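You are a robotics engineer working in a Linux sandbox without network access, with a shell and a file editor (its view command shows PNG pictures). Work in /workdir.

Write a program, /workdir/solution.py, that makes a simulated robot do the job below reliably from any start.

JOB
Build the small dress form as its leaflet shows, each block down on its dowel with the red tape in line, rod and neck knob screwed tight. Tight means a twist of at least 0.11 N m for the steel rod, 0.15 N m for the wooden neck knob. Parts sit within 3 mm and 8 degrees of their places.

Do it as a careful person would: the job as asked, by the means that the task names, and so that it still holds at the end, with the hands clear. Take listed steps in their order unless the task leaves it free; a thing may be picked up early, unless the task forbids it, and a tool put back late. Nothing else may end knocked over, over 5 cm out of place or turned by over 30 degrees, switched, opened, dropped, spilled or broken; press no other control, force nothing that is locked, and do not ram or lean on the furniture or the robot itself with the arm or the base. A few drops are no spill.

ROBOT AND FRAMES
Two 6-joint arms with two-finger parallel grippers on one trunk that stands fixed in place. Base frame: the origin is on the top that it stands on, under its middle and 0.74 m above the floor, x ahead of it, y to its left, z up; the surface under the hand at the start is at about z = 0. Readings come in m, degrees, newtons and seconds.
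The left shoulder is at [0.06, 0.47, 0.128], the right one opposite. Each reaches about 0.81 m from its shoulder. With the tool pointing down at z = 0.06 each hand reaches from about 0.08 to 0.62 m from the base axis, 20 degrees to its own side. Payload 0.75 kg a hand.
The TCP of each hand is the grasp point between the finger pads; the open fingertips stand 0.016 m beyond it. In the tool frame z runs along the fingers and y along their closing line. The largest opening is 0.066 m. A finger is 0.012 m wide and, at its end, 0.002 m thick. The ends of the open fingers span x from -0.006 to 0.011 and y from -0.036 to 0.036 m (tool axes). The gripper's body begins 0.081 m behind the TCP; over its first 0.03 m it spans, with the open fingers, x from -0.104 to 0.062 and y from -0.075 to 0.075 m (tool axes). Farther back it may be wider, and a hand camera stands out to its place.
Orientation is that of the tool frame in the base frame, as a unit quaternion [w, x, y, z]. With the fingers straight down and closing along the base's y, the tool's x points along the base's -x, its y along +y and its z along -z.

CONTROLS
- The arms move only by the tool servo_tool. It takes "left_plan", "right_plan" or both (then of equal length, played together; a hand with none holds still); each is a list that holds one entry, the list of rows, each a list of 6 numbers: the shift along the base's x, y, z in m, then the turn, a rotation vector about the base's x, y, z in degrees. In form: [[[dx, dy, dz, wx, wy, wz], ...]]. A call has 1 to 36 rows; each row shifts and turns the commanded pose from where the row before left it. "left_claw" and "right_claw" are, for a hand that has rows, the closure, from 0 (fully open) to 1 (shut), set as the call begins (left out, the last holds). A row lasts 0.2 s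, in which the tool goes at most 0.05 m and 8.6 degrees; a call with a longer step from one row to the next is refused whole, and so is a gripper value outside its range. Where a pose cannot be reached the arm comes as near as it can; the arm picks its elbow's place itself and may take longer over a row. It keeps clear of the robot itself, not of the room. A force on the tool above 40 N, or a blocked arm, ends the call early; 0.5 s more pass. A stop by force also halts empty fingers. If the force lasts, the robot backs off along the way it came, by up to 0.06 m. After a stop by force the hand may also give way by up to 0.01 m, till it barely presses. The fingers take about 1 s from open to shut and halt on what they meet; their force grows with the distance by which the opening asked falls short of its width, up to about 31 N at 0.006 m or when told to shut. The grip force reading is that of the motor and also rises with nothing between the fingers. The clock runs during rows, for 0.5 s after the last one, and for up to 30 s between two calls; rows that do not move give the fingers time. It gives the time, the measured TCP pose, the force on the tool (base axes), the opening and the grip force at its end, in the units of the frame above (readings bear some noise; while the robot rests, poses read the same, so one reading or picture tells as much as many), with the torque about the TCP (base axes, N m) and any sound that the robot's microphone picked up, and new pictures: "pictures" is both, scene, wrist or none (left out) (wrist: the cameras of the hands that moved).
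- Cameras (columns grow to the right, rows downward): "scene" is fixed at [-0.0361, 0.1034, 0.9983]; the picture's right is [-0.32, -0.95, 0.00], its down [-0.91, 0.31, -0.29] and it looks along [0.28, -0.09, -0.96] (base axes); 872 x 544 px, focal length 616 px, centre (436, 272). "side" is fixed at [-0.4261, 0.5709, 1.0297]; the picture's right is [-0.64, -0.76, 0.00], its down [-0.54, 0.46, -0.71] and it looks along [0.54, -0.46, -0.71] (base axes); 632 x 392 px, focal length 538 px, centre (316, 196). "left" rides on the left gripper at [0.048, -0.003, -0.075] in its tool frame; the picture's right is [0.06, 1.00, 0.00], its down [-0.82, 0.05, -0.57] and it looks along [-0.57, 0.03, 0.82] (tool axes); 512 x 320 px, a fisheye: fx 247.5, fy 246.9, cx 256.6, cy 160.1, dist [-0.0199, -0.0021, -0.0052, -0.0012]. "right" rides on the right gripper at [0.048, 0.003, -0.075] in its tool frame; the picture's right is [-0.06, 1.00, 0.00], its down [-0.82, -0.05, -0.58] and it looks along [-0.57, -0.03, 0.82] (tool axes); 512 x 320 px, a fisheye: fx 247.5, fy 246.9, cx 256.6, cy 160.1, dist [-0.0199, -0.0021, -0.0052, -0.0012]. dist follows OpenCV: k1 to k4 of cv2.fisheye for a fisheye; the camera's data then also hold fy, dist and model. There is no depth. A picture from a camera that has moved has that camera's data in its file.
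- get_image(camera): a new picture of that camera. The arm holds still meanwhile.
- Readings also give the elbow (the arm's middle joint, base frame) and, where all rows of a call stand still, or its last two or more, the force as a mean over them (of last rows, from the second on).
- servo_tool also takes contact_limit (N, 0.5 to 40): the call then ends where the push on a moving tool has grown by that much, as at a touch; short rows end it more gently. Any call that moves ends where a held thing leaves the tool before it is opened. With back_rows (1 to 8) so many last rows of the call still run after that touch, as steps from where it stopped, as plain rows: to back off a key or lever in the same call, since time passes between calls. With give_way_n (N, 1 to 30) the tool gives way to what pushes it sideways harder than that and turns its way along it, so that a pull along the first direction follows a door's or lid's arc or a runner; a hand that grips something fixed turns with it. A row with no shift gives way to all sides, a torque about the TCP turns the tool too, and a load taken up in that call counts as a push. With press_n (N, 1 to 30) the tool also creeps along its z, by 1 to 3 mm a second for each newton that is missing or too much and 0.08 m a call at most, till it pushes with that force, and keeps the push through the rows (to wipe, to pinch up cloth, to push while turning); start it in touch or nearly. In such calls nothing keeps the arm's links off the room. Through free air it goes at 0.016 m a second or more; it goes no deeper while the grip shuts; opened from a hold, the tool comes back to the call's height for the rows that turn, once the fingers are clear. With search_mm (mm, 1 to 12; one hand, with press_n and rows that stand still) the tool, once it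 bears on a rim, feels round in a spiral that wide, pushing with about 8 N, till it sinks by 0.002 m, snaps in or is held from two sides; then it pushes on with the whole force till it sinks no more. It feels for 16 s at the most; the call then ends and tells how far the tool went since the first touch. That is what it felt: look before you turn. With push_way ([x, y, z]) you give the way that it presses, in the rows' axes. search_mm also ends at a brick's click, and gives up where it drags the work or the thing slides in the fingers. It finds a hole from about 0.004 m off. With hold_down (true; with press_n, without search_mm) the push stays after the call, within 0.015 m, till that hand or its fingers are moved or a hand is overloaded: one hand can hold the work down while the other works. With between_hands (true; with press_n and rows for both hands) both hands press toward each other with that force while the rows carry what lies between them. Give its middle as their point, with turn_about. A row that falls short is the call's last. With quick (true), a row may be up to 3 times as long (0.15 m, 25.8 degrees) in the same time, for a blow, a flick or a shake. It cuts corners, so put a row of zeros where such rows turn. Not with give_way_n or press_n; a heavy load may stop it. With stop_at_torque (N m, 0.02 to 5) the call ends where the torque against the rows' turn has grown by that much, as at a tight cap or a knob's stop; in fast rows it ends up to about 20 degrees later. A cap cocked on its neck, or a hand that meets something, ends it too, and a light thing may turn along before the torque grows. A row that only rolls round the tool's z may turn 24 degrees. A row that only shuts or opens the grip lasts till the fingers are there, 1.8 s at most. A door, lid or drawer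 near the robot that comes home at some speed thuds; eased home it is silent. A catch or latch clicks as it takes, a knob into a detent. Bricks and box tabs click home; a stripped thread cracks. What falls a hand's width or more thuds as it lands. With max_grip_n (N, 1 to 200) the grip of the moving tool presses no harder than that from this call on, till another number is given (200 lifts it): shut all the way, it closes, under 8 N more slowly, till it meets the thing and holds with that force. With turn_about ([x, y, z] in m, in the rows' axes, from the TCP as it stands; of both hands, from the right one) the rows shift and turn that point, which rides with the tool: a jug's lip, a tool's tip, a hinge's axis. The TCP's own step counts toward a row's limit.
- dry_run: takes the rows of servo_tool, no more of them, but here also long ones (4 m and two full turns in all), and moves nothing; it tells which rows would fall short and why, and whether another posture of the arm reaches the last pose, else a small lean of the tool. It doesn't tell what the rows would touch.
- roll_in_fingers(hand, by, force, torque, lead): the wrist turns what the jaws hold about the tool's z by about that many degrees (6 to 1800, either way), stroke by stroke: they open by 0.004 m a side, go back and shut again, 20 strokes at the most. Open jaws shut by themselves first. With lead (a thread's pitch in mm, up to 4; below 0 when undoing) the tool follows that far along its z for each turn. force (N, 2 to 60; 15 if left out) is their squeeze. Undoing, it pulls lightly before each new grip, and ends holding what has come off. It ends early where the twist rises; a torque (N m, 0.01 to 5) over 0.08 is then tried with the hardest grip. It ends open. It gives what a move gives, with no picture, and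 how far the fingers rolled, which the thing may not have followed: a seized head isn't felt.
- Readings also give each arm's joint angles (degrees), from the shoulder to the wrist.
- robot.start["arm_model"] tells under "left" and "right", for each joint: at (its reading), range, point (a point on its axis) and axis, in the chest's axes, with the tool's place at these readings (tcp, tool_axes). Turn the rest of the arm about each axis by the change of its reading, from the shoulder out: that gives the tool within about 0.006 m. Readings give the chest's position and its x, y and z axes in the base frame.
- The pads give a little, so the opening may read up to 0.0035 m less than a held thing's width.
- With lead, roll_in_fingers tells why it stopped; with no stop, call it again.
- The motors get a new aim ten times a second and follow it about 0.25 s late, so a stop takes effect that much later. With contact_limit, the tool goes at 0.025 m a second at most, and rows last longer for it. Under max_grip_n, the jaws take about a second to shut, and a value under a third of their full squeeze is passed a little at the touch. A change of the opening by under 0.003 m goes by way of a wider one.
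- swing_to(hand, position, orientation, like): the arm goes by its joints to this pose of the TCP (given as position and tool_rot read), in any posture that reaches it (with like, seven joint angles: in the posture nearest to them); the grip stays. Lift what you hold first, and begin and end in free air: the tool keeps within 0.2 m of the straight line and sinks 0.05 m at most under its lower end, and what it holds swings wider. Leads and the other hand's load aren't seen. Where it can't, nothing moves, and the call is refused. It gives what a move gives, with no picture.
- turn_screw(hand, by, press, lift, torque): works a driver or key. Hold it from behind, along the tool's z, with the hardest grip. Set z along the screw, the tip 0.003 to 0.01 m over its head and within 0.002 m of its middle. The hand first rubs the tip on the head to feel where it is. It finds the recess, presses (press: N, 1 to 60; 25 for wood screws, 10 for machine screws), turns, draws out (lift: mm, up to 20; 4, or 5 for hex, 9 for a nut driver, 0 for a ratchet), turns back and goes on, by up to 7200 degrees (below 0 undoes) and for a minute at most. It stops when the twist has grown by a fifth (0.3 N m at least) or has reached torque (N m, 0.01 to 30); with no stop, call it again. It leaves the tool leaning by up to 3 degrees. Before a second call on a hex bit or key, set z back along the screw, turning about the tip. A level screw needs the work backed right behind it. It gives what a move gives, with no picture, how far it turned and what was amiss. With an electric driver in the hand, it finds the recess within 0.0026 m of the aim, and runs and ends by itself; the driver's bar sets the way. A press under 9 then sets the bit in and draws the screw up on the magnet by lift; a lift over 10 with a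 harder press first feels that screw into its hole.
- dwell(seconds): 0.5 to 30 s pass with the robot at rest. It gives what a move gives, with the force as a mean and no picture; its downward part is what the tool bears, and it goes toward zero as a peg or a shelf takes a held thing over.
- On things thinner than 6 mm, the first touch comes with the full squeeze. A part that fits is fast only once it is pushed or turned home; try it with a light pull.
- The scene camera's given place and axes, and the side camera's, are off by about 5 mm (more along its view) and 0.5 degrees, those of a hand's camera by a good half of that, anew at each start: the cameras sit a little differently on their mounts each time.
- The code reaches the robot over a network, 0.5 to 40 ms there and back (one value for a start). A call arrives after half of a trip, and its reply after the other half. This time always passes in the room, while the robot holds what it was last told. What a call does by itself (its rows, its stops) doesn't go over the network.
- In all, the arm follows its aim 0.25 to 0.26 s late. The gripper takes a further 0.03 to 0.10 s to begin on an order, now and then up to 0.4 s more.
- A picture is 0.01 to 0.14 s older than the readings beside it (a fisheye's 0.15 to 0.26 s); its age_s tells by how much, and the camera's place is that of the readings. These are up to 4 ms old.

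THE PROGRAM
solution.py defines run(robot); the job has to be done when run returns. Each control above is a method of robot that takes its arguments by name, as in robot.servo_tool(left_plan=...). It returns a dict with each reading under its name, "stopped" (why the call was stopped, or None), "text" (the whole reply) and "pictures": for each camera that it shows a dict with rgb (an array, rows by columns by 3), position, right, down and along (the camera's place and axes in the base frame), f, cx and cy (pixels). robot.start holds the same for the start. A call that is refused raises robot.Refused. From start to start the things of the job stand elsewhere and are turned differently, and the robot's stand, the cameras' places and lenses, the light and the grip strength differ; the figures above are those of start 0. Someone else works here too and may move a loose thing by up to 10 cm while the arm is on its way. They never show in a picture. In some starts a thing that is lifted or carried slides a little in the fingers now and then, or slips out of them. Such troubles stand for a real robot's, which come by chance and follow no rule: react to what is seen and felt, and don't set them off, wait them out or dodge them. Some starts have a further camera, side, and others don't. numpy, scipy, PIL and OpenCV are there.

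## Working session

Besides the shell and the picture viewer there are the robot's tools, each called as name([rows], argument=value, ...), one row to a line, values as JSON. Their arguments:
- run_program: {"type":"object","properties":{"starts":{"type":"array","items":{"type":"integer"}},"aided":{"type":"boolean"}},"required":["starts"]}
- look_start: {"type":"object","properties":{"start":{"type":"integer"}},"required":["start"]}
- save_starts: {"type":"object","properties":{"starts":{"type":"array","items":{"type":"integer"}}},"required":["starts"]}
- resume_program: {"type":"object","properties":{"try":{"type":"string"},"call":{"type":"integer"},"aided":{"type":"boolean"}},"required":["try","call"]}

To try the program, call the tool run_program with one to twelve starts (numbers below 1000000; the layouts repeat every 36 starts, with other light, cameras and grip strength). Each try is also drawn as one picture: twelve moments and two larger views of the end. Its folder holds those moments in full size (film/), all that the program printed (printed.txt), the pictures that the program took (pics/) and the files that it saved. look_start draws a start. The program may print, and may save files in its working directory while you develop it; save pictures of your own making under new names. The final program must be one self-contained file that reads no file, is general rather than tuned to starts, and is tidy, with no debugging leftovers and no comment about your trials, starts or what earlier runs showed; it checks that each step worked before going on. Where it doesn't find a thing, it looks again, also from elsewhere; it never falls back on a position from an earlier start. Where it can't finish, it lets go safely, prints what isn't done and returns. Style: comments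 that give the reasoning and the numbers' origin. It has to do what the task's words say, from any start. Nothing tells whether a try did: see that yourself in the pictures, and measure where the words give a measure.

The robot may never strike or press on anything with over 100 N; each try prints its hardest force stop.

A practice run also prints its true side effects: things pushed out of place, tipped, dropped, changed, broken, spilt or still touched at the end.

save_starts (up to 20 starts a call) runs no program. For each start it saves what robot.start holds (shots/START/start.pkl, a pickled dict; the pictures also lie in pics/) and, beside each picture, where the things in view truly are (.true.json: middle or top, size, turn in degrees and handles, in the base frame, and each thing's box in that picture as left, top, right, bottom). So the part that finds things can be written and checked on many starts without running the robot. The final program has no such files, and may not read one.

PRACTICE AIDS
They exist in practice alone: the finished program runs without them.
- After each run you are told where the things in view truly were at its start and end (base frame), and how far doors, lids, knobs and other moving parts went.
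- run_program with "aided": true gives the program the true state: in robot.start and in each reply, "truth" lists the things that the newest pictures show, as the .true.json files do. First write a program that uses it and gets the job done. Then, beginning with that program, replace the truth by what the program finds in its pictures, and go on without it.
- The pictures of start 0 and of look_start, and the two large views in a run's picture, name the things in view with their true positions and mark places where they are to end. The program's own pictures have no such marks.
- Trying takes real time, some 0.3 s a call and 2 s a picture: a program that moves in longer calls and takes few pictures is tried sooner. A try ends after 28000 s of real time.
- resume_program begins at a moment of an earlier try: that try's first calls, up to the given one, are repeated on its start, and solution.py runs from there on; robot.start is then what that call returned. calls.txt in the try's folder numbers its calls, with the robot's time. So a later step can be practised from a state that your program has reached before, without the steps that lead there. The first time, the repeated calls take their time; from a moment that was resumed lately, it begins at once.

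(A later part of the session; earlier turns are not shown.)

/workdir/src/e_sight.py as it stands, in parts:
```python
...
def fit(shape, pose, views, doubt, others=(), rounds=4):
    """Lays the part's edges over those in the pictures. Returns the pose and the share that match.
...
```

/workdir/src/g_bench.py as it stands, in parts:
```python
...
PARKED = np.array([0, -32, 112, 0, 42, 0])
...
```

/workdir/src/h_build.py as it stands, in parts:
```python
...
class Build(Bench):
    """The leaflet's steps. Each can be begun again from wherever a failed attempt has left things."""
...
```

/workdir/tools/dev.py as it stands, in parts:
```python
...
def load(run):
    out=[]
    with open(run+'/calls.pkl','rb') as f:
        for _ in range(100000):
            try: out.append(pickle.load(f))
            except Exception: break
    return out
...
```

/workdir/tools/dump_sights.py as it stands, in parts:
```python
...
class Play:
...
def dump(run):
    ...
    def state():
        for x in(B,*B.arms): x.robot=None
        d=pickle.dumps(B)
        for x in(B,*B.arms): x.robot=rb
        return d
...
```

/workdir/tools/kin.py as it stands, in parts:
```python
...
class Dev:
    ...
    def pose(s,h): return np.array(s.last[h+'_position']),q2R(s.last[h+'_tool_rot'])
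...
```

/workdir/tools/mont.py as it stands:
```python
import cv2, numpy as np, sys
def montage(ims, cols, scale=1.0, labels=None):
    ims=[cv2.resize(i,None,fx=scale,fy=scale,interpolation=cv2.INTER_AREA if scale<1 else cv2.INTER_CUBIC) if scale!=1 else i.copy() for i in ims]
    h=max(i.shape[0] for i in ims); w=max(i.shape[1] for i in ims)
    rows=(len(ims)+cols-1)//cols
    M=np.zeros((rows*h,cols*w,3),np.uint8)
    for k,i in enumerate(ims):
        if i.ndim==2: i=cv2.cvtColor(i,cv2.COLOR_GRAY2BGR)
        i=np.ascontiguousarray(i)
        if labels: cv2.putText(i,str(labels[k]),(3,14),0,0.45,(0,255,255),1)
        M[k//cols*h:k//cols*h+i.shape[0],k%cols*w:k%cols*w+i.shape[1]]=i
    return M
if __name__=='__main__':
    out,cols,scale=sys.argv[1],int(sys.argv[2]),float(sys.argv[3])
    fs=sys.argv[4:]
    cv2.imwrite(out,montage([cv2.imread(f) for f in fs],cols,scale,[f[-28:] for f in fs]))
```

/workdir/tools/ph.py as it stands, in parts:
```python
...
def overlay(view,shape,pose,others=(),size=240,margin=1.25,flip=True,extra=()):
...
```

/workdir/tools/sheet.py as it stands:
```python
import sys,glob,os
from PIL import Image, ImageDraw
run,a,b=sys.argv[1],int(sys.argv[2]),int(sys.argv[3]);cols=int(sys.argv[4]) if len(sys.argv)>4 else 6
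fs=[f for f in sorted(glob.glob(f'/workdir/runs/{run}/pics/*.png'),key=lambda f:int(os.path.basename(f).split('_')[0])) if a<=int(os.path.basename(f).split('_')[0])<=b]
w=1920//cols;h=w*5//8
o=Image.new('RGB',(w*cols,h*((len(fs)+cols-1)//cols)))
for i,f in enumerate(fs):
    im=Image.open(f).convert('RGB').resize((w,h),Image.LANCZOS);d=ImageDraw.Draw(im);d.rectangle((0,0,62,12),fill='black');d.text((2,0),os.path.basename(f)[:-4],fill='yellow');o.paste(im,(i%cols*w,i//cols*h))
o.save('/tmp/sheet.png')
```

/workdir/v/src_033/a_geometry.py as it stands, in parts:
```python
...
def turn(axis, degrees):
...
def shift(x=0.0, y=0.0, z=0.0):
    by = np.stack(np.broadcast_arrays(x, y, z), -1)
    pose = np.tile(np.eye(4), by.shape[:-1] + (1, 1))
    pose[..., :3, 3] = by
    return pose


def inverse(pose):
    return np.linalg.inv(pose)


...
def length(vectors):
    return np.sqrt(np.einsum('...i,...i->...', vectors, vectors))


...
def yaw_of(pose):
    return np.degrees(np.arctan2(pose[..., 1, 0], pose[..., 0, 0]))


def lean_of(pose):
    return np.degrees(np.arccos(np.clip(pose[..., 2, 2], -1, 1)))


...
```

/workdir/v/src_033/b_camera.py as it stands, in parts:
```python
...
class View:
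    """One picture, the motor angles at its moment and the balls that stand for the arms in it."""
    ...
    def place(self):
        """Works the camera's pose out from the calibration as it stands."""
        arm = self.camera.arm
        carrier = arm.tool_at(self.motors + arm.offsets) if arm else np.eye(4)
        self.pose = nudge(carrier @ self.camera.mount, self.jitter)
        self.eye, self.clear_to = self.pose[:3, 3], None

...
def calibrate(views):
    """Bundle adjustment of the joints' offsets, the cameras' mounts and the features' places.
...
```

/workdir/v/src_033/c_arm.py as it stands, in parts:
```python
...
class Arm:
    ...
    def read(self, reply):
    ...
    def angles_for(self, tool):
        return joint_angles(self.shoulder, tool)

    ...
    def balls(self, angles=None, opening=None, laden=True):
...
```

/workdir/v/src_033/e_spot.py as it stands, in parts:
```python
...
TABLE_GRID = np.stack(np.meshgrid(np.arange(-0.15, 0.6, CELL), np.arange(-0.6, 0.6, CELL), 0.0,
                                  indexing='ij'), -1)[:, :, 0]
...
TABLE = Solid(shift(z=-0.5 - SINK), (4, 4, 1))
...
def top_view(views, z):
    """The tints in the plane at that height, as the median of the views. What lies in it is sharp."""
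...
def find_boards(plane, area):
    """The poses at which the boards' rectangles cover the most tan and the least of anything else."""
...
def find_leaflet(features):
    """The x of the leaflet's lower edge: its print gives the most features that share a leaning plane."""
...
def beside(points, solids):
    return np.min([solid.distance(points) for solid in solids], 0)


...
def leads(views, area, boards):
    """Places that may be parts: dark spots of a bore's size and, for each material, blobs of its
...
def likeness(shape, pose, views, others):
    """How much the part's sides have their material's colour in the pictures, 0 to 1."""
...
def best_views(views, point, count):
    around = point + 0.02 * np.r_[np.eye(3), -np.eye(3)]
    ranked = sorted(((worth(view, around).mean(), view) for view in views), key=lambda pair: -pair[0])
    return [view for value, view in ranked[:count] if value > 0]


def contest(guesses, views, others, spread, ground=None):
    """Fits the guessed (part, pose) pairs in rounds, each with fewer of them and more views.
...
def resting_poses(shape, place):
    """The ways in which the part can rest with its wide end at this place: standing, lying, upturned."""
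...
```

```bash
cd /workdir; python3 tools/sheet.py 033_start1012 781 822 4; cat tools/dev.py; cat tools/ph.py; cat tools/driver.py; cat tools/resume_form.py
```

```text
"""Dev wrapper: watchdog + a log of every call."""
import os,sys,pickle,threading,time,cv2
def watchdog(sec):
    def die():
        print('WATCHDOG');sys.stdout.flush();os._exit(1)
    t=threading.Timer(sec,die);t.daemon=True;t.start()
def notes(r): return [l for l in r['text'].split('\n') if not l.startswith(('t:','left_','right_','chest','left joints','right joints','truth','taken','stops so far'))]
def pack(r):
    r={k:v for k,v in r.items() if k not in('scene','side','left','right')}
    if r.get('pictures'): r['pictures']={c:{**p,'rgb':cv2.imencode('.png',p['rgb'],[cv2.IMWRITE_PNG_COMPRESSION,1])[1]} for c,p in r['pictures'].items()}
    return r
def unpack(r):
    r=dict(r)
    if r.get('pictures'): r['pictures']={c:{**p,'rgb':cv2.imdecode(p['rgb'],1)} for c,p in r['pictures'].items()}
    return r
def load(run):
    out=[]
    with open(run+'/calls.pkl','rb') as f:
        for _ in range(100000):
            try: out.append(pickle.load(f))
            except Exception: break
    return out
class Logged:
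    def __init__(s,robot,limit):
        watchdog(limit); s.real=sys.stdout; sys.stdout=open('out.txt','w',buffering=1)
        s.robot=robot;s.start=robot.start;s.Refused=robot.Refused;s.f=open('calls.pkl','wb');s.n=0;s.last=robot.start;s.T={};s.t0=time.time();s.t=0
        pickle.dump(('start',{},pack(robot.start)),s.f)
    def __getattr__(s,name):
        def call(**k):
            r=getattr(s.robot,name)(**k);s.n+=1;s.last=r if 'left_position' in r else s.last;s.T.update({t['name']:t for t in r.get('truth',[])});s.t=r.get('t',s.t)
            pickle.dump((name,k,pack(r)),s.f);s.f.flush()
            if r['stopped'] or notes(r): print(f'   [{s.n}] {name}:',r['stopped'],notes(r))
            return r
        return call
    def true(s,name):
        for t in s.last.get('truth',[]):
            if t['name']==name: return t
import sys,pickle,glob; sys.path.insert(0,'/workdir/tools')
from dev import *
for f in sorted(glob.glob('/workdir/src/*.py')): exec(compile(open(f).read(),f,'exec'))
from mont import montage
np.set_printoptions(suppress=True,linewidth=200,precision=1)
MM=np.array([1e3,1e3,1e3,1,1,1])
FOOT,ROD,RISER,KNOB,NECK='dress form foot','steel rod','turned wooden riser','wooden neck knob','neck piece'
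LONG={'foot':FOOT,'rod':ROD,'riser':RISER,'neck knob':KNOB}
def true_pose(part,T):
    t=T.get(LONG.get(part.name,part.name))
    return None if t is None else shift(*t['centre'])@turn(Z,t['yaw'])@shift(z=-t['size'][2]/2)
def screens(arms,cam):
    b=np.vstack([a.balls(laden=False) for a in arms])
    if cam.arm: b=b[length(b[:,:3]-(cam.arm.tool@cam.mount)[:3,3])>b[:,3]+.012]
    return b
def overlay(view,shape,pose,others=(),size=240,margin=1.25,flip=True,extra=()):
    toward = carry(inverse(pose), view.eye[None]) - shape.edges[:, 0]
    facing = (shape.edges[:, 2:] @ toward[..., None])[..., 0] > 0
    e = shape.edges[np.where(shape.drawn, facing.any(1), facing[:, 0] != facing[:, 1])]
    ok=in_sight(view, shape, pose, e[:, 0], others)
    p=view.pixels(carry(pose,e[:,0]));q=np.clip(p[e[:,0,2]<.06],0,view.camera.size);c=(q.max(0)+q.min(0))/2;r=max((q.max(0)-q.min(0)).max()/2*margin,10);s=size/2/r*(-1 if flip and view.camera.arm else 1)
    M=np.array([[s,0,size/2-s*c[0]],[0,s,size/2-s*c[1]]])
    im=cv2.warpAffine(np.uint8(255*(view.rgb[...,::-1]/255)**.75),M,(size,size),flags=cv2.INTER_CUBIC)
    for x in (p[ok]-c)*s+size/2: cv2.circle(im,tuple(np.int32(x*16).tolist()),10,(255,0,255),-1,cv2.LINE_AA,4)
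    for o in extra:
        f=(o.shape.edges[:,2:]@(carry(inverse(o.pose),view.eye[None])-o.shape.edges[:,0])[...,None])[...,0]>0
        e=o.shape.edges[np.where(o.shape.drawn,f.any(1),f[:,0]!=f[:,1])]
        for x in np.clip((view.pixels(carry(o.pose,e[:,0]))-c)*s+size/2,-9,9e3): cv2.circle(im,tuple(np.int32(x*16).tolist()),8,(0,255,0),-1,cv2.LINE_AA,4)
    return im
def old_views(n):
    s0=pickle.load(open(f'/workdir/shots/{n}/start.pkl','rb'))
    class RB: start=s0
    A={h:Arm(RB,h) for h in('left','right')};cams={h:a.camera for h,a in A.items()};cams['scene']=Camera('scene',s0['pictures']['scene'])
    off,mounts,P,jit=pickle.load(open(f'/workdir/runs/006_start{n}/cal.pkl','rb'))
    for h in A: A[h].offsets=off[h]
    for c in cams: cams[c].mount_error=between(cams[c].given_mount,mounts[c])
    L=pickle.load(open(f'/workdir/runs/006_start{n}/log.pkl','rb'))[:73]
    if n==0: L+=[d for d in pickle.load(open('/workdir/runs/005_start0/log.pkl','rb')) if d['cam'] in A]
    V=[]
    for d,j in zip(L,jit):
        for a in A.values(): a.read(d)
        c=cams[d['cam']];v=View(c,d['pictures'][d['cam']]['rgb'],screens(A.values(),c));v.jitter=j;v.place();v.truth={t['name']:t for t in d.get('truth',[])};V.append(v)
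    return A,V
def replay(run,upto=10**6):
    """Views of a logged run, calibrated on its first 25."""
    run=glob.glob('/workdir/runs/'+run)[0];C=load(run)
    class RB: start=unpack(C[0][2])
    B=Bench(RB);cams={a.hand:a.camera for a in B.arms};cams['scene']=B.scene;V=[];T={}
    for n,(name,k,r) in enumerate(C[:upto]):
        T={**T,**{t['name']:t for t in r.get('truth',[])}}
        if 'left_position' in r:
            for a in B.arms: a.read(r)
        if name=='get_image' and k['camera'] in cams:
            c=cams[k['camera']];v=View(c,unpack(r)['pictures'][c.name]['rgb'],screens(B.arms,c));v.n=n;v.truth=T;v.state={a.hand:(a.motors,a.opening) for a in B.arms};V.append(v)
    un=[a.offsets for a in B.arms]+[c.mount_error for c in cams.values()]+[v.jitter for v in V[:25]]
    if os.path.exists(run+'/cal2.pkl'):
        val,B.points=pickle.load(open(run+'/cal2.pkl','rb'))
        for u,x in zip(un,val): u[:]=x
    else: B.points=calibrate(V[:25]);pickle.dump((un,B.points),open(run+'/cal2.pkl','wb'))
    for v in V:
        v.place();v.corners=None
        for a in B.arms: a.motors,a.opening=v.state[a.hand]
        v.screens=screens(B.arms,v.camera)
    return B,V

def _snap(s,part,pose,views):
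    if not hasattr(s.robot,'n'): return
    ims=[overlay(v,part.shape,pose,s.known(part),size=300,margin=1.5,extra=s.known(part)[:2]) for v in views[:5]]
    cv2.imwrite(f'snap{s.robot.n:04d}_{part.name[:6].replace(" ","_")}.jpg',np.hstack(ims))
def _versus(s,part,pose):
    t=getattr(s.robot,'T',{});a,f=t.get(LONG.get(part.name,part.name)),t.get(FOOT)
    if not a or not f or s.parts[0].pose is None: return ''
    d=((pose@shift(z=part.shape.top/2))[:3,3]-s.parts[0].pose[:3,3]-np.subtract(a['centre'],f['centre'])-[0,0,.017])*1e3
    return f"vs truth {d} yaw {wrapped(yaw_of(pose)-a['yaw'])*part.shape.is_block:.0f} tilt {lean_of(pose):.0f}/{a['tilt']}"
def _tell(s,arm,text,part=None):
    r=s.robot.last;part=part or arm.held;o=''
    if 'truth' in s.robot.start and TELL:
        s.robot.get_image(camera=arm.other.hand if abs(arm.other.angles-PARKED).max()>10 else arm.hand);T=s.robot.T;a,f=T[LONG.get(part.name,part.name)],T[FOOT]
        o=f"true {np.subtract(a['centre'],f['centre'])[:2]*1e3} z {a['foot_top_z'][0]} yaw {a['yaw']} tilt {a['tilt']} rod {T[ROD]['yaw']} foot {f['yaw']} {f['tilt']}"
    print('     ',text,(arm.tool[:3,3]-s.parts[0].pose[:3,3])*1e3,'q6',arm.angles[5].round(),r[arm.hand+'_contact_force'],r[arm.hand+'_moment'],arm.opening,o)
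def _yaws(s,yaw):
    T=getattr(s.robot,'T',{});return [round(wrapped(T[p.name]['yaw']-yaw)) for p in s.mounted if p.shape.is_block and p.name in T]
Bench.true_yaws=_yaws
TELL=True
Bench.snap,Bench.versus,Bench.tell=_snap,_versus,_tell
def save(B,tag):
    rb=B.robot
    for x in(B,*B.arms): x.robot=None
    pickle.dump((vars(B),rb.T),open(f'state{rb.n}.pkl','wb'))
    for x in(B,*B.arms): x.robot=rb
    print(f'== {tag} call {rb.n} sim {rb.t:.0f} real {time.time()-rb.t0:.0f} cpu {time.process_time():.0f} rss {__import__("resource").getrusage(0).ru_maxrss>>10}')
def restore(rb,run,n):
    B=Build(rb);d,rb.T=pickle.load(open(glob.glob(f'/workdir/runs/{run}/state{n}.pkl')[0],'rb'));rb.n=n
    for p,q in zip(B.parts,d['parts']): p.pose=q.pose
    B.mounted={p:d['mounted'][q] for p,q in zip(B.parts,d['parts']) if q in d['mounted']}
    for k in('yaw','turned','arms','scene','boards','fixtures','area'): setattr(B,k,d[k])
    for a in B.arms: a.robot=rb
    return B
import os; os.environ['OMP_NUM_THREADS']=os.environ['OPENBLAS_NUM_THREADS']='1'
import sys; sys.path.insert(0,'/workdir/tools')
import ph
def run(robot):
    try: ph.run(ph.Logged(robot,5000))
    except Exception:
        import traceback;traceback.print_exc(file=sys.stdout)
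import os; os.environ['OMP_NUM_THREADS']=os.environ['OPENBLAS_NUM_THREADS']='1'
import sys; sys.path.insert(0,'/workdir/tools')
import ph
from ph import *
UPTO=7
class B2(Build):
    first=True
    def survey(s,views,area):
        if s.first:
            s.first=False;T=s.robot.T
            s.foot.pose=shift(*T[FOOT]['centre'][:2],-SINK);s.yaw=T['hip block']['yaw'] if 'hip block' in T else T['bust block']['yaw']
            for p in s.parts[1:UPTO]: s.mount(p)
            s.track(best_views(views,s.foot.middle,9),.1)
        Build.survey(s,views,area)
def run(robot):
    try:
        r=robot.servo_tool(left_plan=[[[0,0,.02,0,0,0]]*4])
        pics={c:robot.get_image(camera=c)['pictures'][c] for c in('left','right','scene')}
        robot.start.update({k:v for k,v in r.items() if k.startswith(('left_','right_'))});robot.start['pictures']=pics
        B=B2(ph.Logged(robot,1500));B.get_bearings()
        for p in B.parts: print(p.name,None if p.pose is None else (p.middle*1e3,ph.lean_of(p.pose),B.versus(p,p.pose)))
        B.persist(B.parts[UPTO]);B.withdraw()
    except Exception:
        import traceback;traceback.print_exc(file=sys.stdout)
```

View /tmp/sheet.png

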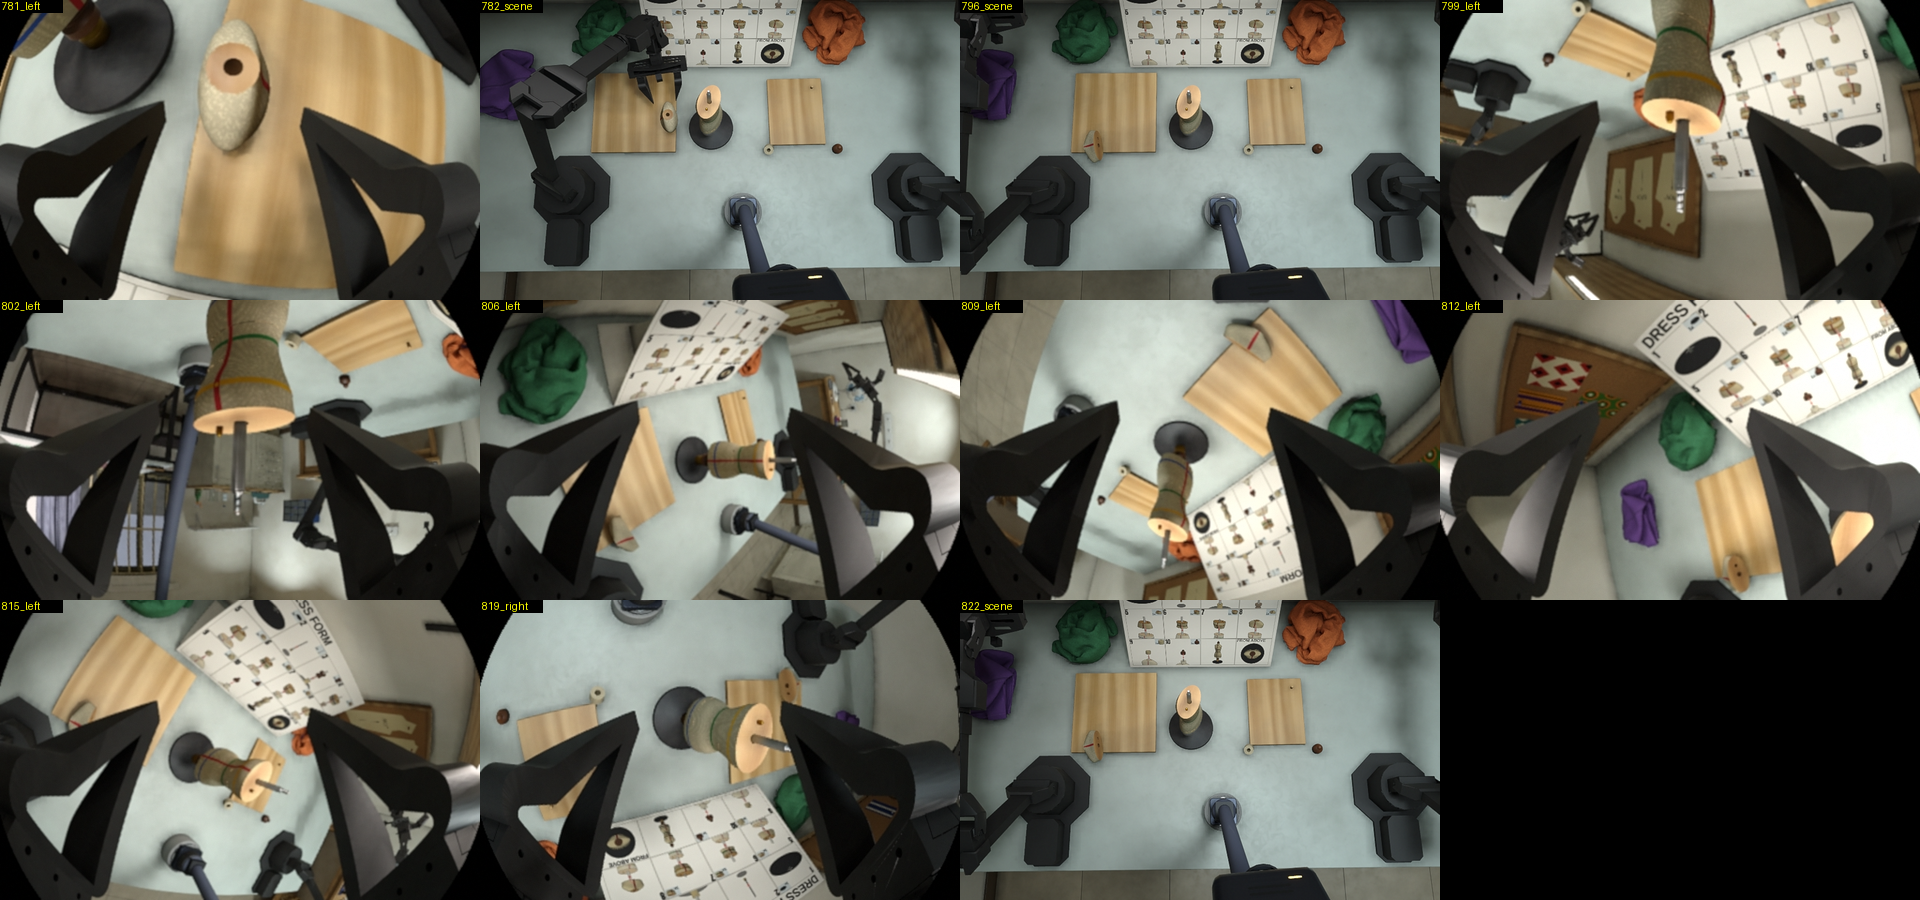

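```bash
cd /workdir; cat runs/033_start1012/pics/809_left.json; ls runs/033_start1012/pics | head -70 | tr '\n' ' '; sed -n 1,125p src/b_camera.py
```

```text
{"position": [0.072, 0.3817, 0.4158], "right": [0.7929, 0.6079, -0.0414], "down": [0.4735, -0.5723, 0.6695], "along": [0.3833, -0.5505, -0.7416], "f": 247.5, "cx": 256.6, "cy": 160.1, "fy": 246.9, "dist": [-0.0199, -0.0021, -0.0052, -0.0012], "model": "fisheye", "age_s": 0.241}000_left.json 000_left.png 000_right.json 000_right.png 000_scene.json 000_scene.png 000_side.json 000_side.png 009_left.json 009_left.png 013_left.json 013_left.png 016_left.json 016_left.png 020_left.json 020_left.png 024_left.json 024_left.png 028_left.json 028_left.png 032_left.json 032_left.png 036_left.json 036_left.png 039_left.json 039_left.png 043_left.json 043_left.png 047_left.json 047_left.png 050_left.json 050_left.png 056_right.json 056_right.png 060_right.json 060_right.png 063_right.json 063_right.png 067_right.json 067_right.png 071_right.json 071_right.png 074_right.json 074_right.png 078_right.json 078_right.png 082_right.json 082_right.png 085_right.json 085_right.png 089_right.json 089_right.png 093_right.json 093_right.png 096_right.json 096_right.png 100_scene.json 100_scene.png 104_left.json 104_left.png 107_left.json 107_left.png 114_right.json 114_right.png 115_scene.json 115_scene.png 125_right.json 125_right.png 126_scene.json 126_scene.png # ----------------------------------------------------------------------------------- cameras

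class Camera:
    """A lens, where it is mounted and, for a hand's camera, the arm that carries it."""

    def __init__(self, name, picture, arm=None):
        self.name, self.arm = name, arm
        self.focal = np.array([picture['f'], picture.get('fy', picture['f'])])
        self.centre = np.array([picture['cx'], picture['cy']]) - 0.5  # to pixel indices
        self.fisheye = picture.get('dist')
        self.size = np.array(picture['rgb'].shape[1::-1])
        pose = shift(*picture['position'])
        axes = np.array([picture['right'], picture['down'], picture['along']]).T
        pose[:3, :3] = Rotation.from_matrix(axes).as_matrix()
        self.given_mount = inverse(arm.tool_at(arm.motors)) @ pose if arm else pose
        self.mount_error = np.zeros(6)

    @property
    def mount(self):
        return nudge(self.given_mount, self.mount_error)

    def _stretch(self, angle):
        k, a2 = self.fisheye, angle * angle
        return 1 + a2 * (k[0] + a2 * (k[1] + a2 * (k[2] + a2 * k[3])))

    def pixels(self, points):
        """Where points in the camera's axes are seen."""
        if self.fisheye is None:
            scale = 1 / np.maximum(points[..., Z], 1e-3)
        else:
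            aside = length(points[..., :2]) + 1e-12
            angle = np.arctan2(aside, points[..., Z])
            scale = angle * self._stretch(np.minimum(angle, 1.3)) / aside
        return points[..., :2] * scale[..., None] * self.focal + self.centre

    def rays(self, pixels):
        """Unit rays in the camera's axes."""
        flat = (pixels - self.centre) / self.focal
        ahead = np.ones(flat.shape[:-1])
        if self.fisheye is not None:
            angle = seen = length(flat) + 1e-12
            for _ in range(8):
                angle = seen / self._stretch(np.minimum(angle, 1.3))
            ahead = seen / np.tan(angle)
        return unit(np.concatenate([flat, ahead[..., None]], -1))


class View:
    """One picture, the motor angles at its moment and the balls that stand for the arms in it."""

    def __init__(self, camera, rgb, screens):
        self.camera, self.rgb, self.screens = camera, rgb, screens
        self.motors = camera.arm.motors if camera.arm else None
        self.jitter = np.zeros(6)  # what the motors' counting steps leave of this pose's error
        self.corners = None
        self.place()

    def place(self):
        """Works the camera's pose out from the calibration as it stands."""
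        arm = self.camera.arm
        carrier = arm.tool_at(self.motors + arm.offsets) if arm else np.eye(4)
        self.pose = nudge(carrier @ self.camera.mount, self.jitter)
        self.eye, self.clear_to = self.pose[:3, 3], None

    def pixels(self, points):
        return self.camera.pixels((points - self.eye) @ self.pose[:3, :3])

    def shows(self, points):
        """Which points are in the picture and not behind an arm."""
        if self.clear_to is None:
            columns, rows = (np.arange(1, size, 3) for size in self.camera.size)
            rays = self.camera.rays(np.stack(np.meshgrid(columns, rows), -1))
            clear_to = np.where(rays[..., Z] > 0.55, 9.0, 0)  # a fisheye's corners are black
            for middle, radius in zip((self.screens[:, :3] - self.eye) @ self.pose[:3, :3], self.screens[:, 3]):
                rim = np.sqrt(max(middle @ middle - (radius + 0.002) ** 2, 0))
                if rim > 0.02:  # nearer than that is only the camera's own housing
                    clear_to[(rays @ middle > rim) & (clear_to > rim)] = rim
            self.clear_to = np.pad(clear_to, 1)
        cell = np.clip(self.pixels(points) / 3 + 1, 0, np.array(self.clear_to.shape[::-1]) - 1).astype(int)
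        return length(points - self.eye) + 0.002 < self.clear_to[cell[..., 1], cell[..., 0]]

    def find_corners(self):
        """SIFT features as rays and descriptors; none on the black fingers, which ride along."""
        grey = cv2.cvtColor(self.rgb, cv2.COLOR_RGB2GRAY)
        dark = cv2.morphologyEx(np.uint8(grey < 45), cv2.MORPH_OPEN, np.ones((11, 11)))
        sift = cv2.SIFT_create(900, contrastThreshold=0.02, enable_precise_upscale=True)
        spots, looks = sift.detectAndCompute(grey, 1 - cv2.dilate(dark, np.ones((15, 15))))
        if looks is None:
            looks = np.zeros((0, 128), np.float32)
        pixels = np.array([spot.pt for spot in spots]).reshape(-1, 2)
        self.corners = self.camera.rays(pixels), np.sqrt(looks / (looks.sum(1, keepdims=True) + 1e-6))


# ------------------------------------------------------------------------------- calibration

# Expected sizes of the errors: the task's figures for the cameras and, for the joints, its
# "2 to 6 degrees" at the hand, most of which arises in the wrist.
JOINT_DOUBT = [1.5, 0.7, 0.7, 4.0, 1.5, 2.0]
HAND_MOUNT_DOUBT = [0.003] * 3 + [0.25] * 3
FIXED_MOUNT_DOUBT = [0.006, 0.006, 0.012] + [0.5] * 3
JITTER_DOUBT = [0.0004] * 3 + [0.07] * 3


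def matched_corners(first, second):
    """Index pairs of the features that look alike and agree on one motion of the camera."""
    (rays1, looks1), (rays2, looks2) = first.corners, second.corners
    none = np.zeros((0, 2), int)
    if min(len(rays1), len(rays2)) < 15:
        return none
    unlike = 2 - 2 * looks1 @ looks2.T
    rows = np.arange(len(rays1))
    best, mutual = unlike.argmin(1), unlike.argmin(0)
    nearest = unlike[rows, best]
    unlike[rows, best] = 4
    clear = (nearest < 0.6 * unlike.min(1)) & (mutual[best] == rows)
    pairs = np.c_[rows, best][clear]
    if len(pairs) < 15:
        return none
    a, b = rays1[pairs[:, 0]], rays2[pairs[:, 1]]
    _, agree = cv2.findEssentialMat(a[:, :2] / a[:, 2:], b[:, :2] / b[:, 2:], np.eye(3),
                                    cv2.RANSAC, 0.99, 0.004, 60)
    return none if agree is None or agree.sum() < 12 else pairs[agree.ravel() > 0]


def sightings(views):
```

```bash
cd /workdir; cat src/d_parts.py; nproc
```

```text
# --------------------------------------------------------------------------------- the parts

BORE = 0.0053  # radius
DOWEL = np.array([(0, 2.5), (3, 2.5), (5.5, 2.5), (8, 1.2)]) / 1000  # height and radius
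DOWEL_X, TAPE_HALF, BAND_HALF = 0.02, 0.0022, 0.0018


class Shape:
    """A part's form, with z along its bore from its underside and, for a block, x toward its dowel.

    The profile lists rings (mm): height and radius, or height, half length, half depth and the y of
    the middle. From it come short edges that may show in a picture, spots on its sides and
    balls for the clearance checks."""

    def __init__(self, profile, material, band=None, dowel=False):
        rings = np.array(profile) / 1000
        self.is_block = rings.shape[1] == 4
        self.rings = rings if self.is_block else np.c_[rings, rings[:, 1], 0 * rings[:, 1]]
        self.height, self.radius, self.depth = self.rings[:, :3].max(0)
        self.is_long = self.height > 0.1
        self.material, self.top = material, self.height + dowel * DOWEL[-1, 0]
        self.edges = []
        stripes = [band / 1000 + side * BAND_HALF for side in (-1, 1)] if band else []
        levels = np.unique(np.r_[rings[:, 0], stripes])
        levels = np.unique(np.concatenate([np.linspace(a, b, int((b - a) / 0.006) + 2)
                                           for a, b in zip(levels, levels[1:])]))
        skin = self.ring(levels)
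        if skin[-1, 1] > 2 * BORE:
            skin = np.vstack([(0, BORE, BORE, 0), skin, (self.height, BORE, BORE, 0)])
            stripes += [0, self.height]
        faces = self.add_skin(skin, stripes)
        if self.is_block:
            faces = faces[1:-1]  # the flat ends are bare wood
            self.edges += [(self.meridian(levels, side * TAPE_HALF), True) for side in (-1, 1)]
        if dowel:
            self.add_skin(np.c_[DOWEL, DOWEL[:, 1], 0 * DOWEL[:, 1]], [], (DOWEL_X, 0, self.height))
        # What is thinner than the bore is bare steel, which mirrors whatever is around it.
        self.spots = faces[length(faces[..., 0, :2]) > 1.5 * BORE]
        self.drawn = np.concatenate([np.broadcast_to(drawn, e.shape[:-2]).ravel() for e, drawn in self.edges])
        self.edges = np.concatenate([e.reshape(-1, 4, 3) for e, _ in self.edges])
        self.balls = self.cover()

    def ring(self, z):
        return np.stack([np.interp(z, self.rings[:, 0], column) for column in self.rings.T], -1)

    def add_skin(self, rings, stripes, origin=(0, 0, 0)):
        """Adds a mesh's edges as middle, span and the normals on both sides; returns its faces."""
        around = np.linspace(0, 2 * np.pi, 4 * int(3 + 200 * rings[:, 1].max()) + 1)
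        z, a, b, y = rings.T[..., None]
        mesh = np.stack([a * np.cos(around), y + b * np.sin(around), z + 0 * around], -1) + origin
        hoop, rib = np.diff(mesh, axis=1), np.diff(mesh, axis=0)
        normal = unit(np.cross(hoop[1:] + hoop[:-1], rib[:, 1:] + rib[:, :-1]))
        cap = np.broadcast_to((0.0, 0.0, 1.0), normal[:1].shape)
        below, above = np.vstack([-cap, normal]), np.vstack([normal, cap])
        middle = mesh[:, :-1] + hoop / 2
        drawn = ((below * above).sum(-1) < 0.55) | np.isin(z, stripes)
        self.edges.append((np.stack([middle, hoop, below, above], 2), drawn))
        self.edges.append((np.stack([(mesh[:-1] + rib / 2)[:, 1:], rib[:, 1:], normal,
                                     np.roll(normal, -1, 1)], 2), False))
        return np.stack([(middle[1:] + middle[:-1]) / 2, normal], 2)

    def meridian(self, levels, x):
        """Edges down the front, where the tape runs."""
        z, _, b, y = self.ring(levels).T
        line = np.c_[x + 0 * z, y - b, z]
        span = np.diff(line, axis=0)
        normal = unit(np.cross((1, 0, 0), span))
        return np.stack([line[:-1] + span / 2, span, normal, normal], 1)

    def cover(self):
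        """Balls just inside the skin."""
        size, balls = min(0.007, 0.4 * self.depth), []
        for z, a, b, y in self.ring(np.linspace(size, self.height - size, int(self.height / 0.014) + 1)):
            around = np.linspace(0, 2 * np.pi, 4 * int(a / 0.012) or 1, endpoint=False)
            a, b = max(a - size, 0), max(b - size, 0)
            balls += [(a * np.cos(k), y + b * np.sin(k), z, size) for k in around]
        return np.array(balls)

    def contains(self, points):
        """Whether the points lie more than a hair inside."""
        _, a, b, y = np.moveaxis(self.ring(points[..., Z]), -1, 0)
        return ((np.hypot(points[..., X] / a, (points[..., Y] - y) / b) < 0.96)
                & (np.abs(2 * points[..., Z] - self.height) < self.height - 0.001))


class Part:
    """A part, where it is, and the height (mm) at which the pads take it."""

    def __init__(self, name, grip, *form, **marks):
        self.name, self.grip, self.shape = name, grip / 1000, Shape(*form, **marks)
        self.width, self.bulge = self.shape.ring(self.grip)[2:] * (2, 1)  # the bulge is the middle's y there
        self.pose = self.last_place = None

    @property
    def middle(self):
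        return (self.pose @ shift(z=self.shape.height / 2))[:3, 3]

    def lose(self):
        self.last_place, self.pose = self.middle, None

    def at(self, pose):
        twin = copy.copy(self)
        twin.pose = pose
        return twin

    def solids(self):
        """The body, and the slim thing that stands up from it: stud, rod, knob's head or dowel."""
        shape = self.shape
        slim = shape.rings[np.flatnonzero(shape.rings[:, 2] > shape.depth / 2)[-1] + 1:]
        if shape.top > shape.height:
            slim = np.array([(shape.height, DOWEL_X + DOWEL[0, 1], DOWEL[0, 1])])
        sizes = [(shape.radius, shape.depth, slim[0, 0] if len(slim) else shape.height)]
        if len(slim):
            sizes.append((*slim[:, 1:3].max(0), shape.top))
        return [Solid(self.pose @ shift(z=top / 2), (2 * a, 2 * b, top), b) for a, b, top in sizes]


def leaflet_parts():
    """The parts in the leaflet's order, with their profiles as measured in calibrated pictures."""
    return [
        Part('foot', 32, [(0, 62.8), (7.6, 63.8), (9.8, 62.8), (15, 38), (22, 12), (22.1, 3.8), (34, 3.8)], 'black'),
        Part('rod', 212, [(0, 12.8), (24, 12.8), (24.1, 5), (254, 5), (258, 3), (274, 3)], 'brass'),
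        Part('riser', 27, [(0, 16), (9.4, 16), (11.5, 9.7), (20, 9.7), (22.6, 19), (32, 19)], 'walnut'),
        Part('hip block', 23, [(0, 44.2, 26.3, 0.5), (10, 45.2, 27.8, 1.2), (20, 46.5, 28.2, 1.3),
                               (30, 45.3, 27.6, 1), (38, 44.2, 27.1, 1)], 'linen', band=22, dowel=True),
        Part('high hip block', 23, [(0, 44.2, 27.1, 1), (11, 42.3, 25.8, 0.6), (22, 38.6, 24.2, 0.5),
                                    (32, 34.3, 22.5, 0.2)], 'linen', dowel=True),
        Part('waist block', 23, [(0, 34.3, 22.5, 0.2), (9, 31.8, 21.1, 0), (17, 30.9, 21, 0),
                                 (26, 31.8, 21.4, -0.2), (35, 33.5, 22.2, -0.2)], 'linen', band=15, dowel=True),
        Part('bust block', 26, [(0, 33.5, 22.2, -0.2), (11, 35.5, 24.8, -1), (22, 39.4, 27.5, -2.9),
                                (34, 40.7, 27.9, -2.8), (45, 41.5, 25.4, -0.9)], 'linen', band=27, dowel=True),
        Part('shoulder block', 19, [(0, 41.5, 25.4, -0.9), (8, 43.9, 23.3, 0), (16, 46.1, 20.7, 0.6),
                                    (24, 42.2, 18.6, 0.6), (32, 30.7, 16.4, 0.5), (38, 15.2, 14.7, 0)], 'linen'),
        Part('neck piece', 12, [(0, 13.5), (18, 13.5)], 'linen'),
        Part('neck knob', 10.5, [(0, 14), (12.5, 14), (15.5, 12), (19.3, 4.3), (20.8, 4.6), (25, 6.6),
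                                 (29, 3.3)], 'walnut')]
2
```

```bash
cd /workdir; cat > tools/from_pics.py <<'EOF'
"""Views of a plain run from its pics/ folder (the other arm is taken as parked)."""
import os; os.environ['OMP_NUM_THREADS']=os.environ['OPENBLAS_NUM_THREADS']='1'
import sys,json; sys.path.insert(0,'/workdir/tools')
from ph import *
from PIL import Image
def from_pics(run,s0):
    d='/workdir/runs/'+run
    class RB: start=s0
    B=Build(RB);cams={a.hand:a.camera for a in B.arms};cams['scene']=B.scene;V=[]
    for f in sorted(glob.glob(d+'/pics/*.png'),key=lambda f:int(os.path.basename(f).split('_')[0])):
        n,c=os.path.basename(f)[:-4].split('_');n=int(n)
        if n==0 or c=='side': continue
        for a in B.arms: a.motors=PARKED*1.0;a.opening=.066
        cam=cams[c]
        if cam.arm:
            p=json.load(open(f[:-4]+'.json'));pose=shift(*p['position']);pose[:3,:3]=Rotation.from_matrix(np.array([p['right'],p['down'],p['along']]).T).as_matrix()
            cam.arm.motors=cam.arm.angles_for(pose@inverse(cam.given_mount))
        v=View(cam,np.array(Image.open(f).convert('RGB')),np.vstack([a.balls(laden=False) for a in B.arms]));v.n=n;v.state={a.hand:(a.motors,a.opening) for a in B.arms};V.append(v)
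    un=[a.offsets for a in B.arms]+[c.mount_error for c in cams.values()]+[v.jitter for v in V[:25]]
    if os.path.exists(f'/tmp/{run}.cal'):
        val,B.points=pickle.load(open(f'/tmp/{run}.cal','rb'))
        for u,x in zip(un,val): u[:]=x
    else: B.points=calibrate(V[:25]);pickle.dump((un,B.points),open(f'/tmp/{run}.cal','wb'))
    for v in V:
        v.place();v.corners=None
        for a in B.arms: a.motors,a.opening=v.state[a.hand]
        v.screens=np.vstack([a.balls(laden=False) for a in B.arms])
    return B,V
EOF
cat tools/t_det.py; ls shots | tr '\n' ' '
```

```text
import os; os.environ['OMP_NUM_THREADS']=os.environ['OPENBLAS_NUM_THREADS']='1'
from ph import *
import ph
np.set_printoptions(precision=1)
for n in sys.argv[1:]:
    B,V=replay(n if '_' in n else f'015_start{n}',90);V=V[:25];T=V[-1].truth;t0=time.time()
    lx=find_leaflet(B.points)
    area=(TABLE_GRID[...,0]>.01)&(TABLE_GRID[...,0]<lx+.0)&(length(TABLE_GRID)>.06)&(np.hypot(TABLE_GRID[...,0]-.06,abs(TABLE_GRID[...,1])-.47)>.115)
    pl=top_view(V,.012);bo=find_boards(pl,area);cl=find_clothes(pl,bo)
    find_parts(B.parts,V,area,bo);foot=B.parts[0]
    off=between(true_pose(foot,T),foot.pose)[:3] if foot.pose is not None else np.zeros(3)
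    print('==',n,round(time.time()-t0),'s',off*1e3,end=' ')
    o=[]
    for p in B.parts:
        t=T[LONG.get(p.name,p.name)];q=p.pose
        if q is None: o.append(p.name+' MISSING');continue
        d=((q@shift(z=p.shape.top/2))[:3,3]-t['centre']-off)*1e3;ot=[x for x in B.parts if x is not p and x.pose is not None];W=best_views(V,p.middle,9)
        y=wrapped(yaw_of(q)-t['yaw'])*p.shape.is_block;sc=fit(p.shape,q,W,[1e-4]*6,ot,1)[1]
        if sc<.48 or abs(y)>4 or abs(lean_of(q)-t['tilt'])>13 or length(d)>9: o.append(f"{p.name[:6]} {sc:.2f} {d.round().astype(int).tolist()} y{y:.0f} t{lean_of(q):.0f}/{t['tilt']}")
    print('|'.join(o).replace(', ',','))
0 1 10 11 12 13 14 15 16 17 18 19 2 20 21 22 23 24 25 26 27 28 29 3 30 31 32 33 34 35 4 5 6 7 8 9 
```

save_starts(starts=[1012,1029])

```text
shots/1012: start.pkl, pics/000_scene.true.json, pics/000_right.true.json, pics/000_left.true.json, pics/000_side.true.json
shots/1029: start.pkl, pics/000_scene.true.json, pics/000_right.true.json, pics/000_left.true.json, pics/000_side.true.json
```

```bash
cd /workdir; cat > /tmp/a.py <<'EOF'
import sys; sys.path.insert(0,'/workdir/tools')
from from_pics import *
s0=pickle.load(open('/workdir/shots/1012/start.pkl','rb'))
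B,V=from_pics('033_start1012',s0)
print([a.offsets for a in B.arms])
lx=find_leaflet(B.points)
area=(TABLE_GRID[...,0]>.01)&(TABLE_GRID[...,0]<lx+.0)&(length(TABLE_GRID)>.06)&(np.hypot(TABLE_GRID[...,0]-.06,abs(TABLE_GRID[...,1])-.47)>.115)
pl=top_view(V[:25],.012);bo=find_boards(pl,area)
print([inverse(b.into)[:3,3]*1e3 for b in bo])
W=[v for v in V if 825<=v.n<=899]
bores,blobs=leads(W,area,bo)
print(np.array(bores)*1e3)
print(np.array(blobs['linen'])*1e3)
sh=B.parts[7]
pl=top_view(W,.012)
rgb=np.exp(pl@np.linalg.inv(np.float32([[1, 0, 1 / 3], [-1, -1, 1 / 3], [0, 1, 1 / 3]])))*190
im=cv2.resize(np.uint8(rgb.clip(0,255))[::-1,::-1,::-1],None,fx=3,fy=3)
for b in blobs['linen']: cv2.circle(im,(int((0.6-b[1])*1000),int((0.6-b[0])*1000)),5,(255,0,255),1)
place=np.array([.182,.359,.012]);U=best_views(W,place,9);print([v.n for v in U])
res=contest([(sh,p) for p in resting_poses(sh.shape,place)],U,[],.005,bo+[TABLE])
for s,p,q in res: print(round(s,2),(q@shift(z=.019))[:3,3]*1e3,lean_of(q),yaw_of(q),likeness(sh.shape,q,U,[]))
best=[]
for lean in(90,100,110,120):
  for yaw in (7,187):
    for sp in(0,180):
      q=shift(.182,.359,.033)@turn(Z,yaw)@turn(X,lean)@shift(z=-.019)@turn(Z,sp)
      q,s=fit(sh.shape,q,U,[.004]*3+[8]*3);best.append((s,q));print(lean,yaw,sp,round(s,2),lean_of(q).round(),(q@shift(z=.019))[:3,3]*1e3,likeness(sh.shape,q,U,[]))
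q=max(best,key=lambda x:x[0])[1]
ov=np.hstack([overlay(v,sh.shape,q,size=200,margin=1.6) for v in U[:6]])
cv2.imwrite('/tmp/o.png',np.vstack([im,ov]))
EOF
time python3 /tmp/a.py
```

```text
[array([ 0.2,  0.2,  0.1, -0.5,  1. , -1.8]), array([-0.5,  0.1,  0.2,  1.4,  0.4, -1.3])]
[array([288., 306.,  -2.]), array([ 285., -162.,   -2.])]
[[ 171. -264.   12.]
 [ 423. -105.   52.]
 [ 168.  -78.   20.]
 [ 153.  378.   44.]
 [  63.  585.   28.]
 [  72. -591.   28.]
 [ 294.   81.   12.]
 [  36.  336.   36.]
 [  90.  357.   60.]
 [ 354. -213.   12.]
 [ 177.  354.   60.]
 [  60.  354.   60.]]
[[ 150.  360.    0.]
 [ 240.   21.    0.]
 [ 252.  135.    0.]
 [ 171.  -81.    0.]
 [ 204.  375.   12.]
 [  84.  597.    0.]
 [ 351.  597.    0.]
 [ 174. -267.    0.]
 [ 411.  594.    0.]
 [ 336.  180.    0.]
 [ 357.  180.    0.]
 [ 324.  -81.    0.]
 [  84. -600.    0.]
 [ 402.  414.   12.]]
[831, 899, 834, 825, 846, 893, 896, 878, 890]
0.55 [178.3 358.1  31.3] 105.17955167265899 6.850543834392668 0.9519091218325678
0.51 [178.1 358.4  32.2] 105.48345293014155 -173.13819350938533 0.9587887882970159
0.51 [178.1 358.4  32.2] 105.50895426283229 -173.16072330857997 0.9586229924184607
90 7 0 0.29 76.0 [180.4 353.4  21.6] 0.8769085400726272
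90 7 180 0.3 77.0 [179.9 353.4  22.4] 0.8855138330114218
90 187 0 0.51 105.0 [178.1 358.4  32.2] 0.9595857088941631
90 187 180 0.55 105.0 [178.4 358.1  31.3] 0.9516807244259375
100 7 0 0.24 87.0 [180.8 353.5  22. ] 0.8867995274881525
100 7 180 0.23 100.0 [180.  350.6  24.8] 0.8783682094591582
100 187 0 0.51 105.0 [178.1 358.4  32.2] 0.9590446204122755
100 187 180 0.55 105.0 [178.3 358.1  31.3] 0.9519272555810102
110 7 0 0.25 114.0 [181.  351.6  23.2] 0.812742459685842
110 7 180 0.22 113.0 [180.8 352.3  22.1] 0.8146045893001288
110 187 0 0.51 106.0 [178.1 358.4  32.2] 0.9598067354689976
110 187 180 0.55 105.0 [178.4 358.   31.3] 0.9512432784760758
120 7 0 0.28 129.0 [181.6 347.8  28.3] 0.7519434022419036
120 7 180 0.25 129.0 [181.7 348.4  27.8] 0.7336316183401587
120 187 0 0.51 106.0 [178.1 358.4  32.1] 0.9597402319428853
120 187 180 0.55 105.0 [178.4 358.   31.3] 0.9519406952727956
real	0m9.898s
user	0m9.592s
sys	0m0.561s
```

View /tmp/o.png

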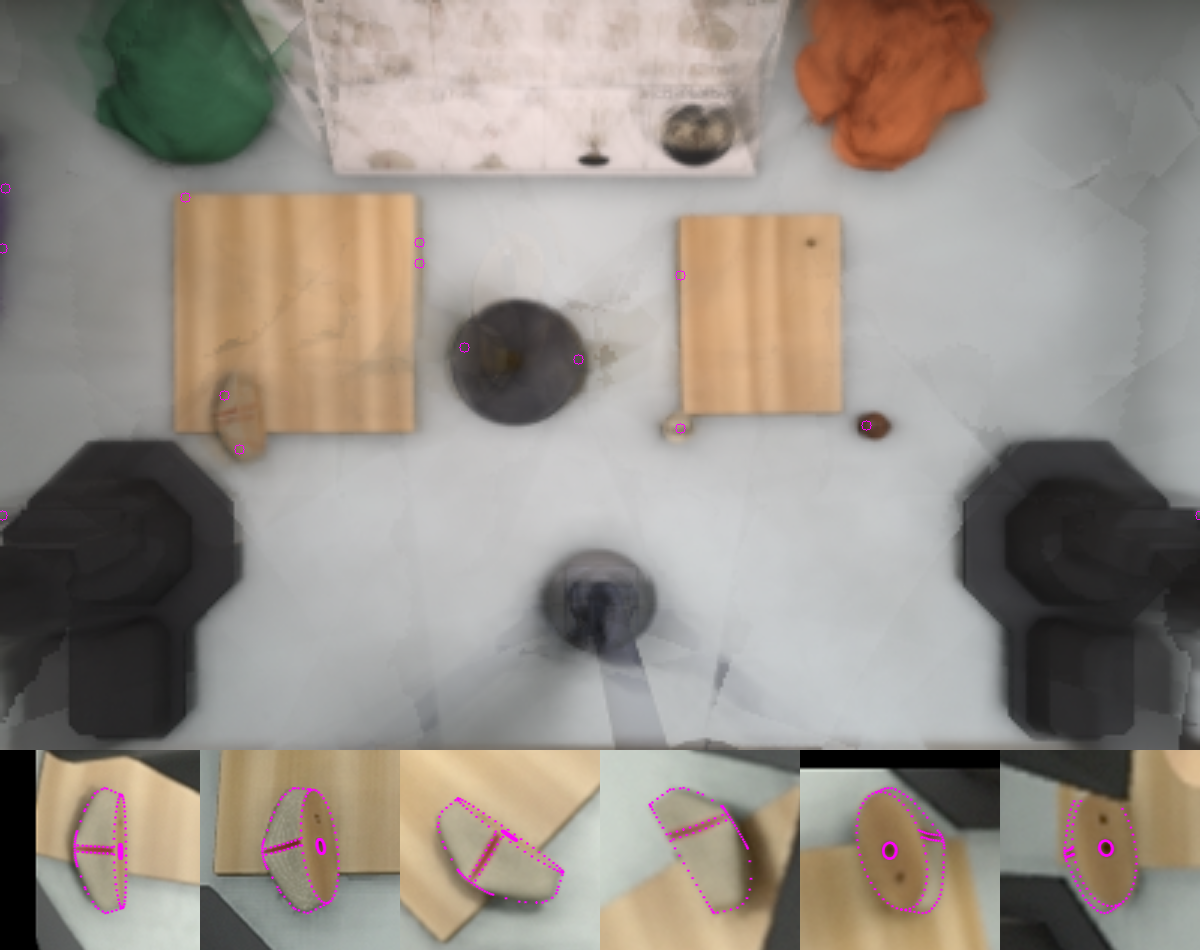

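```bash
cd /workdir; cat > /tmp/a2.py <<'EOF'
exec(open('/tmp/a.py').read().split("bores,blobs")[0])
sh=B.parts[7];place=np.array([.178,.358,.012]);U=best_views(W,place,9)
for r in(.006,.011,.016,.022):
    o=[];t0=time.time()
    for a in range(0,360,45):
        p=place+r*turn(Z,a)[:3,0];p[2]=.012*(beside(p*[1,1,0],bo)<0)
        res=contest([(sh,q) for q in resting_poses(sh.shape,p)],U,[],.005,bo+[TABLE]);o.append(round(float(max(x[0] for x in res)),2))
    print(r,o,round((time.time()-t0)/8,2))
EOF
python3 /tmp/a2.py; cat runs/033_start1029/printed.txt; tail -3 runs/033_start1029/calls.txt; ls runs/033_start1029/pics | grep png | tail -90 | tr '\n' ' '
```

```text
[array([ 0.2,  0.2,  0.1, -0.5,  1. , -1.8]), array([-0.5,  0.1,  0.2,  1.4,  0.4, -1.3])]
[array([288., 306.,  -2.]), array([ 285., -162.,   -2.])]
0.006 [0.55, 0.55, 0.55, 0.54, 0.54, 0.55, 0.55, 0.55] 0.65
0.011 [0.55, 0.55, 0.55, 0.55, 0.55, 0.55, 0.55, 0.55] 0.67
0.016 [0.55, 0.55, 0.55, 0.55, 0.55, 0.55, 0.55, 0.55] 0.61
0.022 [0.2, 0.29, 0.54, 0.36, 0.55, 0.16, 0.3, 0.55] 0.61
The rod is tightened with 0.24 N m.
bust block, attempt 1: the left arm stopped: out of reach
bust block, attempt 2: the left arm stopped: out of reach
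bust block, attempt 3: the left arm stopped: out of reach
bust block, attempt 4: the left arm stopped: out of reach
bust block, attempt 5: the left arm stopped: out of reach
bust block, attempt 6: the left arm stopped: out of reach
bust block, attempt 7: the left arm stopped: out of reach
bust block, attempt 8: the left arm stopped: out of reach
bust block, attempt 9: the left arm stopped: out of reach
bust block, attempt 10: the left arm stopped: out of reach
bust block, attempt 11: the left arm stopped: out of reach
bust block, attempt 12: the left arm stopped: out of reach
bust block, attempt 13: the left arm stopped: out of reach
bust block, attempt 14: the left arm stopped: out of reach
bust block, attempt 15: the left arm stopped: out of reach
Not done: bust block, shoulder block, neck piece, neck knob (15 attempts at the bust block failed).
770 1661.6 s servo_tool
771 1663.1 s dwell
772 1669.8 s servo_tool
357_right.png 358_scene.png 361_left.png 364_left.png 378_right.png 379_scene.png 382_left.png 385_left.png 395_left.png 396_scene.png 404_left.png 405_scene.png 408_right.png 411_right.png 416_left.png 417_scene.png 420_right.png 423_right.png 434_left.png 435_scene.png 438_right.png 441_right.png 449_left.png 450_scene.png 457_left.png 464_left.png 465_scene.png 469_left.png 470_scene.png 477_left.png 485_left.png 486_scene.png 490_left.png 491_scene.png 500_left.png 501_scene.png 504_right.png 507_right.png 521_left.png 522_scene.png 525_right.png 528_right.png 536_left.png 537_scene.png 545_left.png 546_scene.png 549_right.png 552_right.png 563_left.png 564_scene.png 567_right.png 570_right.png 586_left.png 589_left.png 592_left.png 595_left.png 599_right.png 602_scene.png 614_left.png 618_left.png 621_left.png 625_right.png 628_right.png 631_scene.png 642_left.png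 645_left.png 649_left.png 653_right.png 656_right.png 659_scene.png 669_left.png 672_left.png 675_left.png 679_right.png 683_right.png 686_scene.png 695_scene.png 705_scene.png 713_scene.png 721_scene.png 731_scene.png 741_scene.png 749_scene.png 757_scene.png 765_scene.png 773_scene.png 783_scene.png 791_scene.png 801_scene.png 809_scene.png 
```

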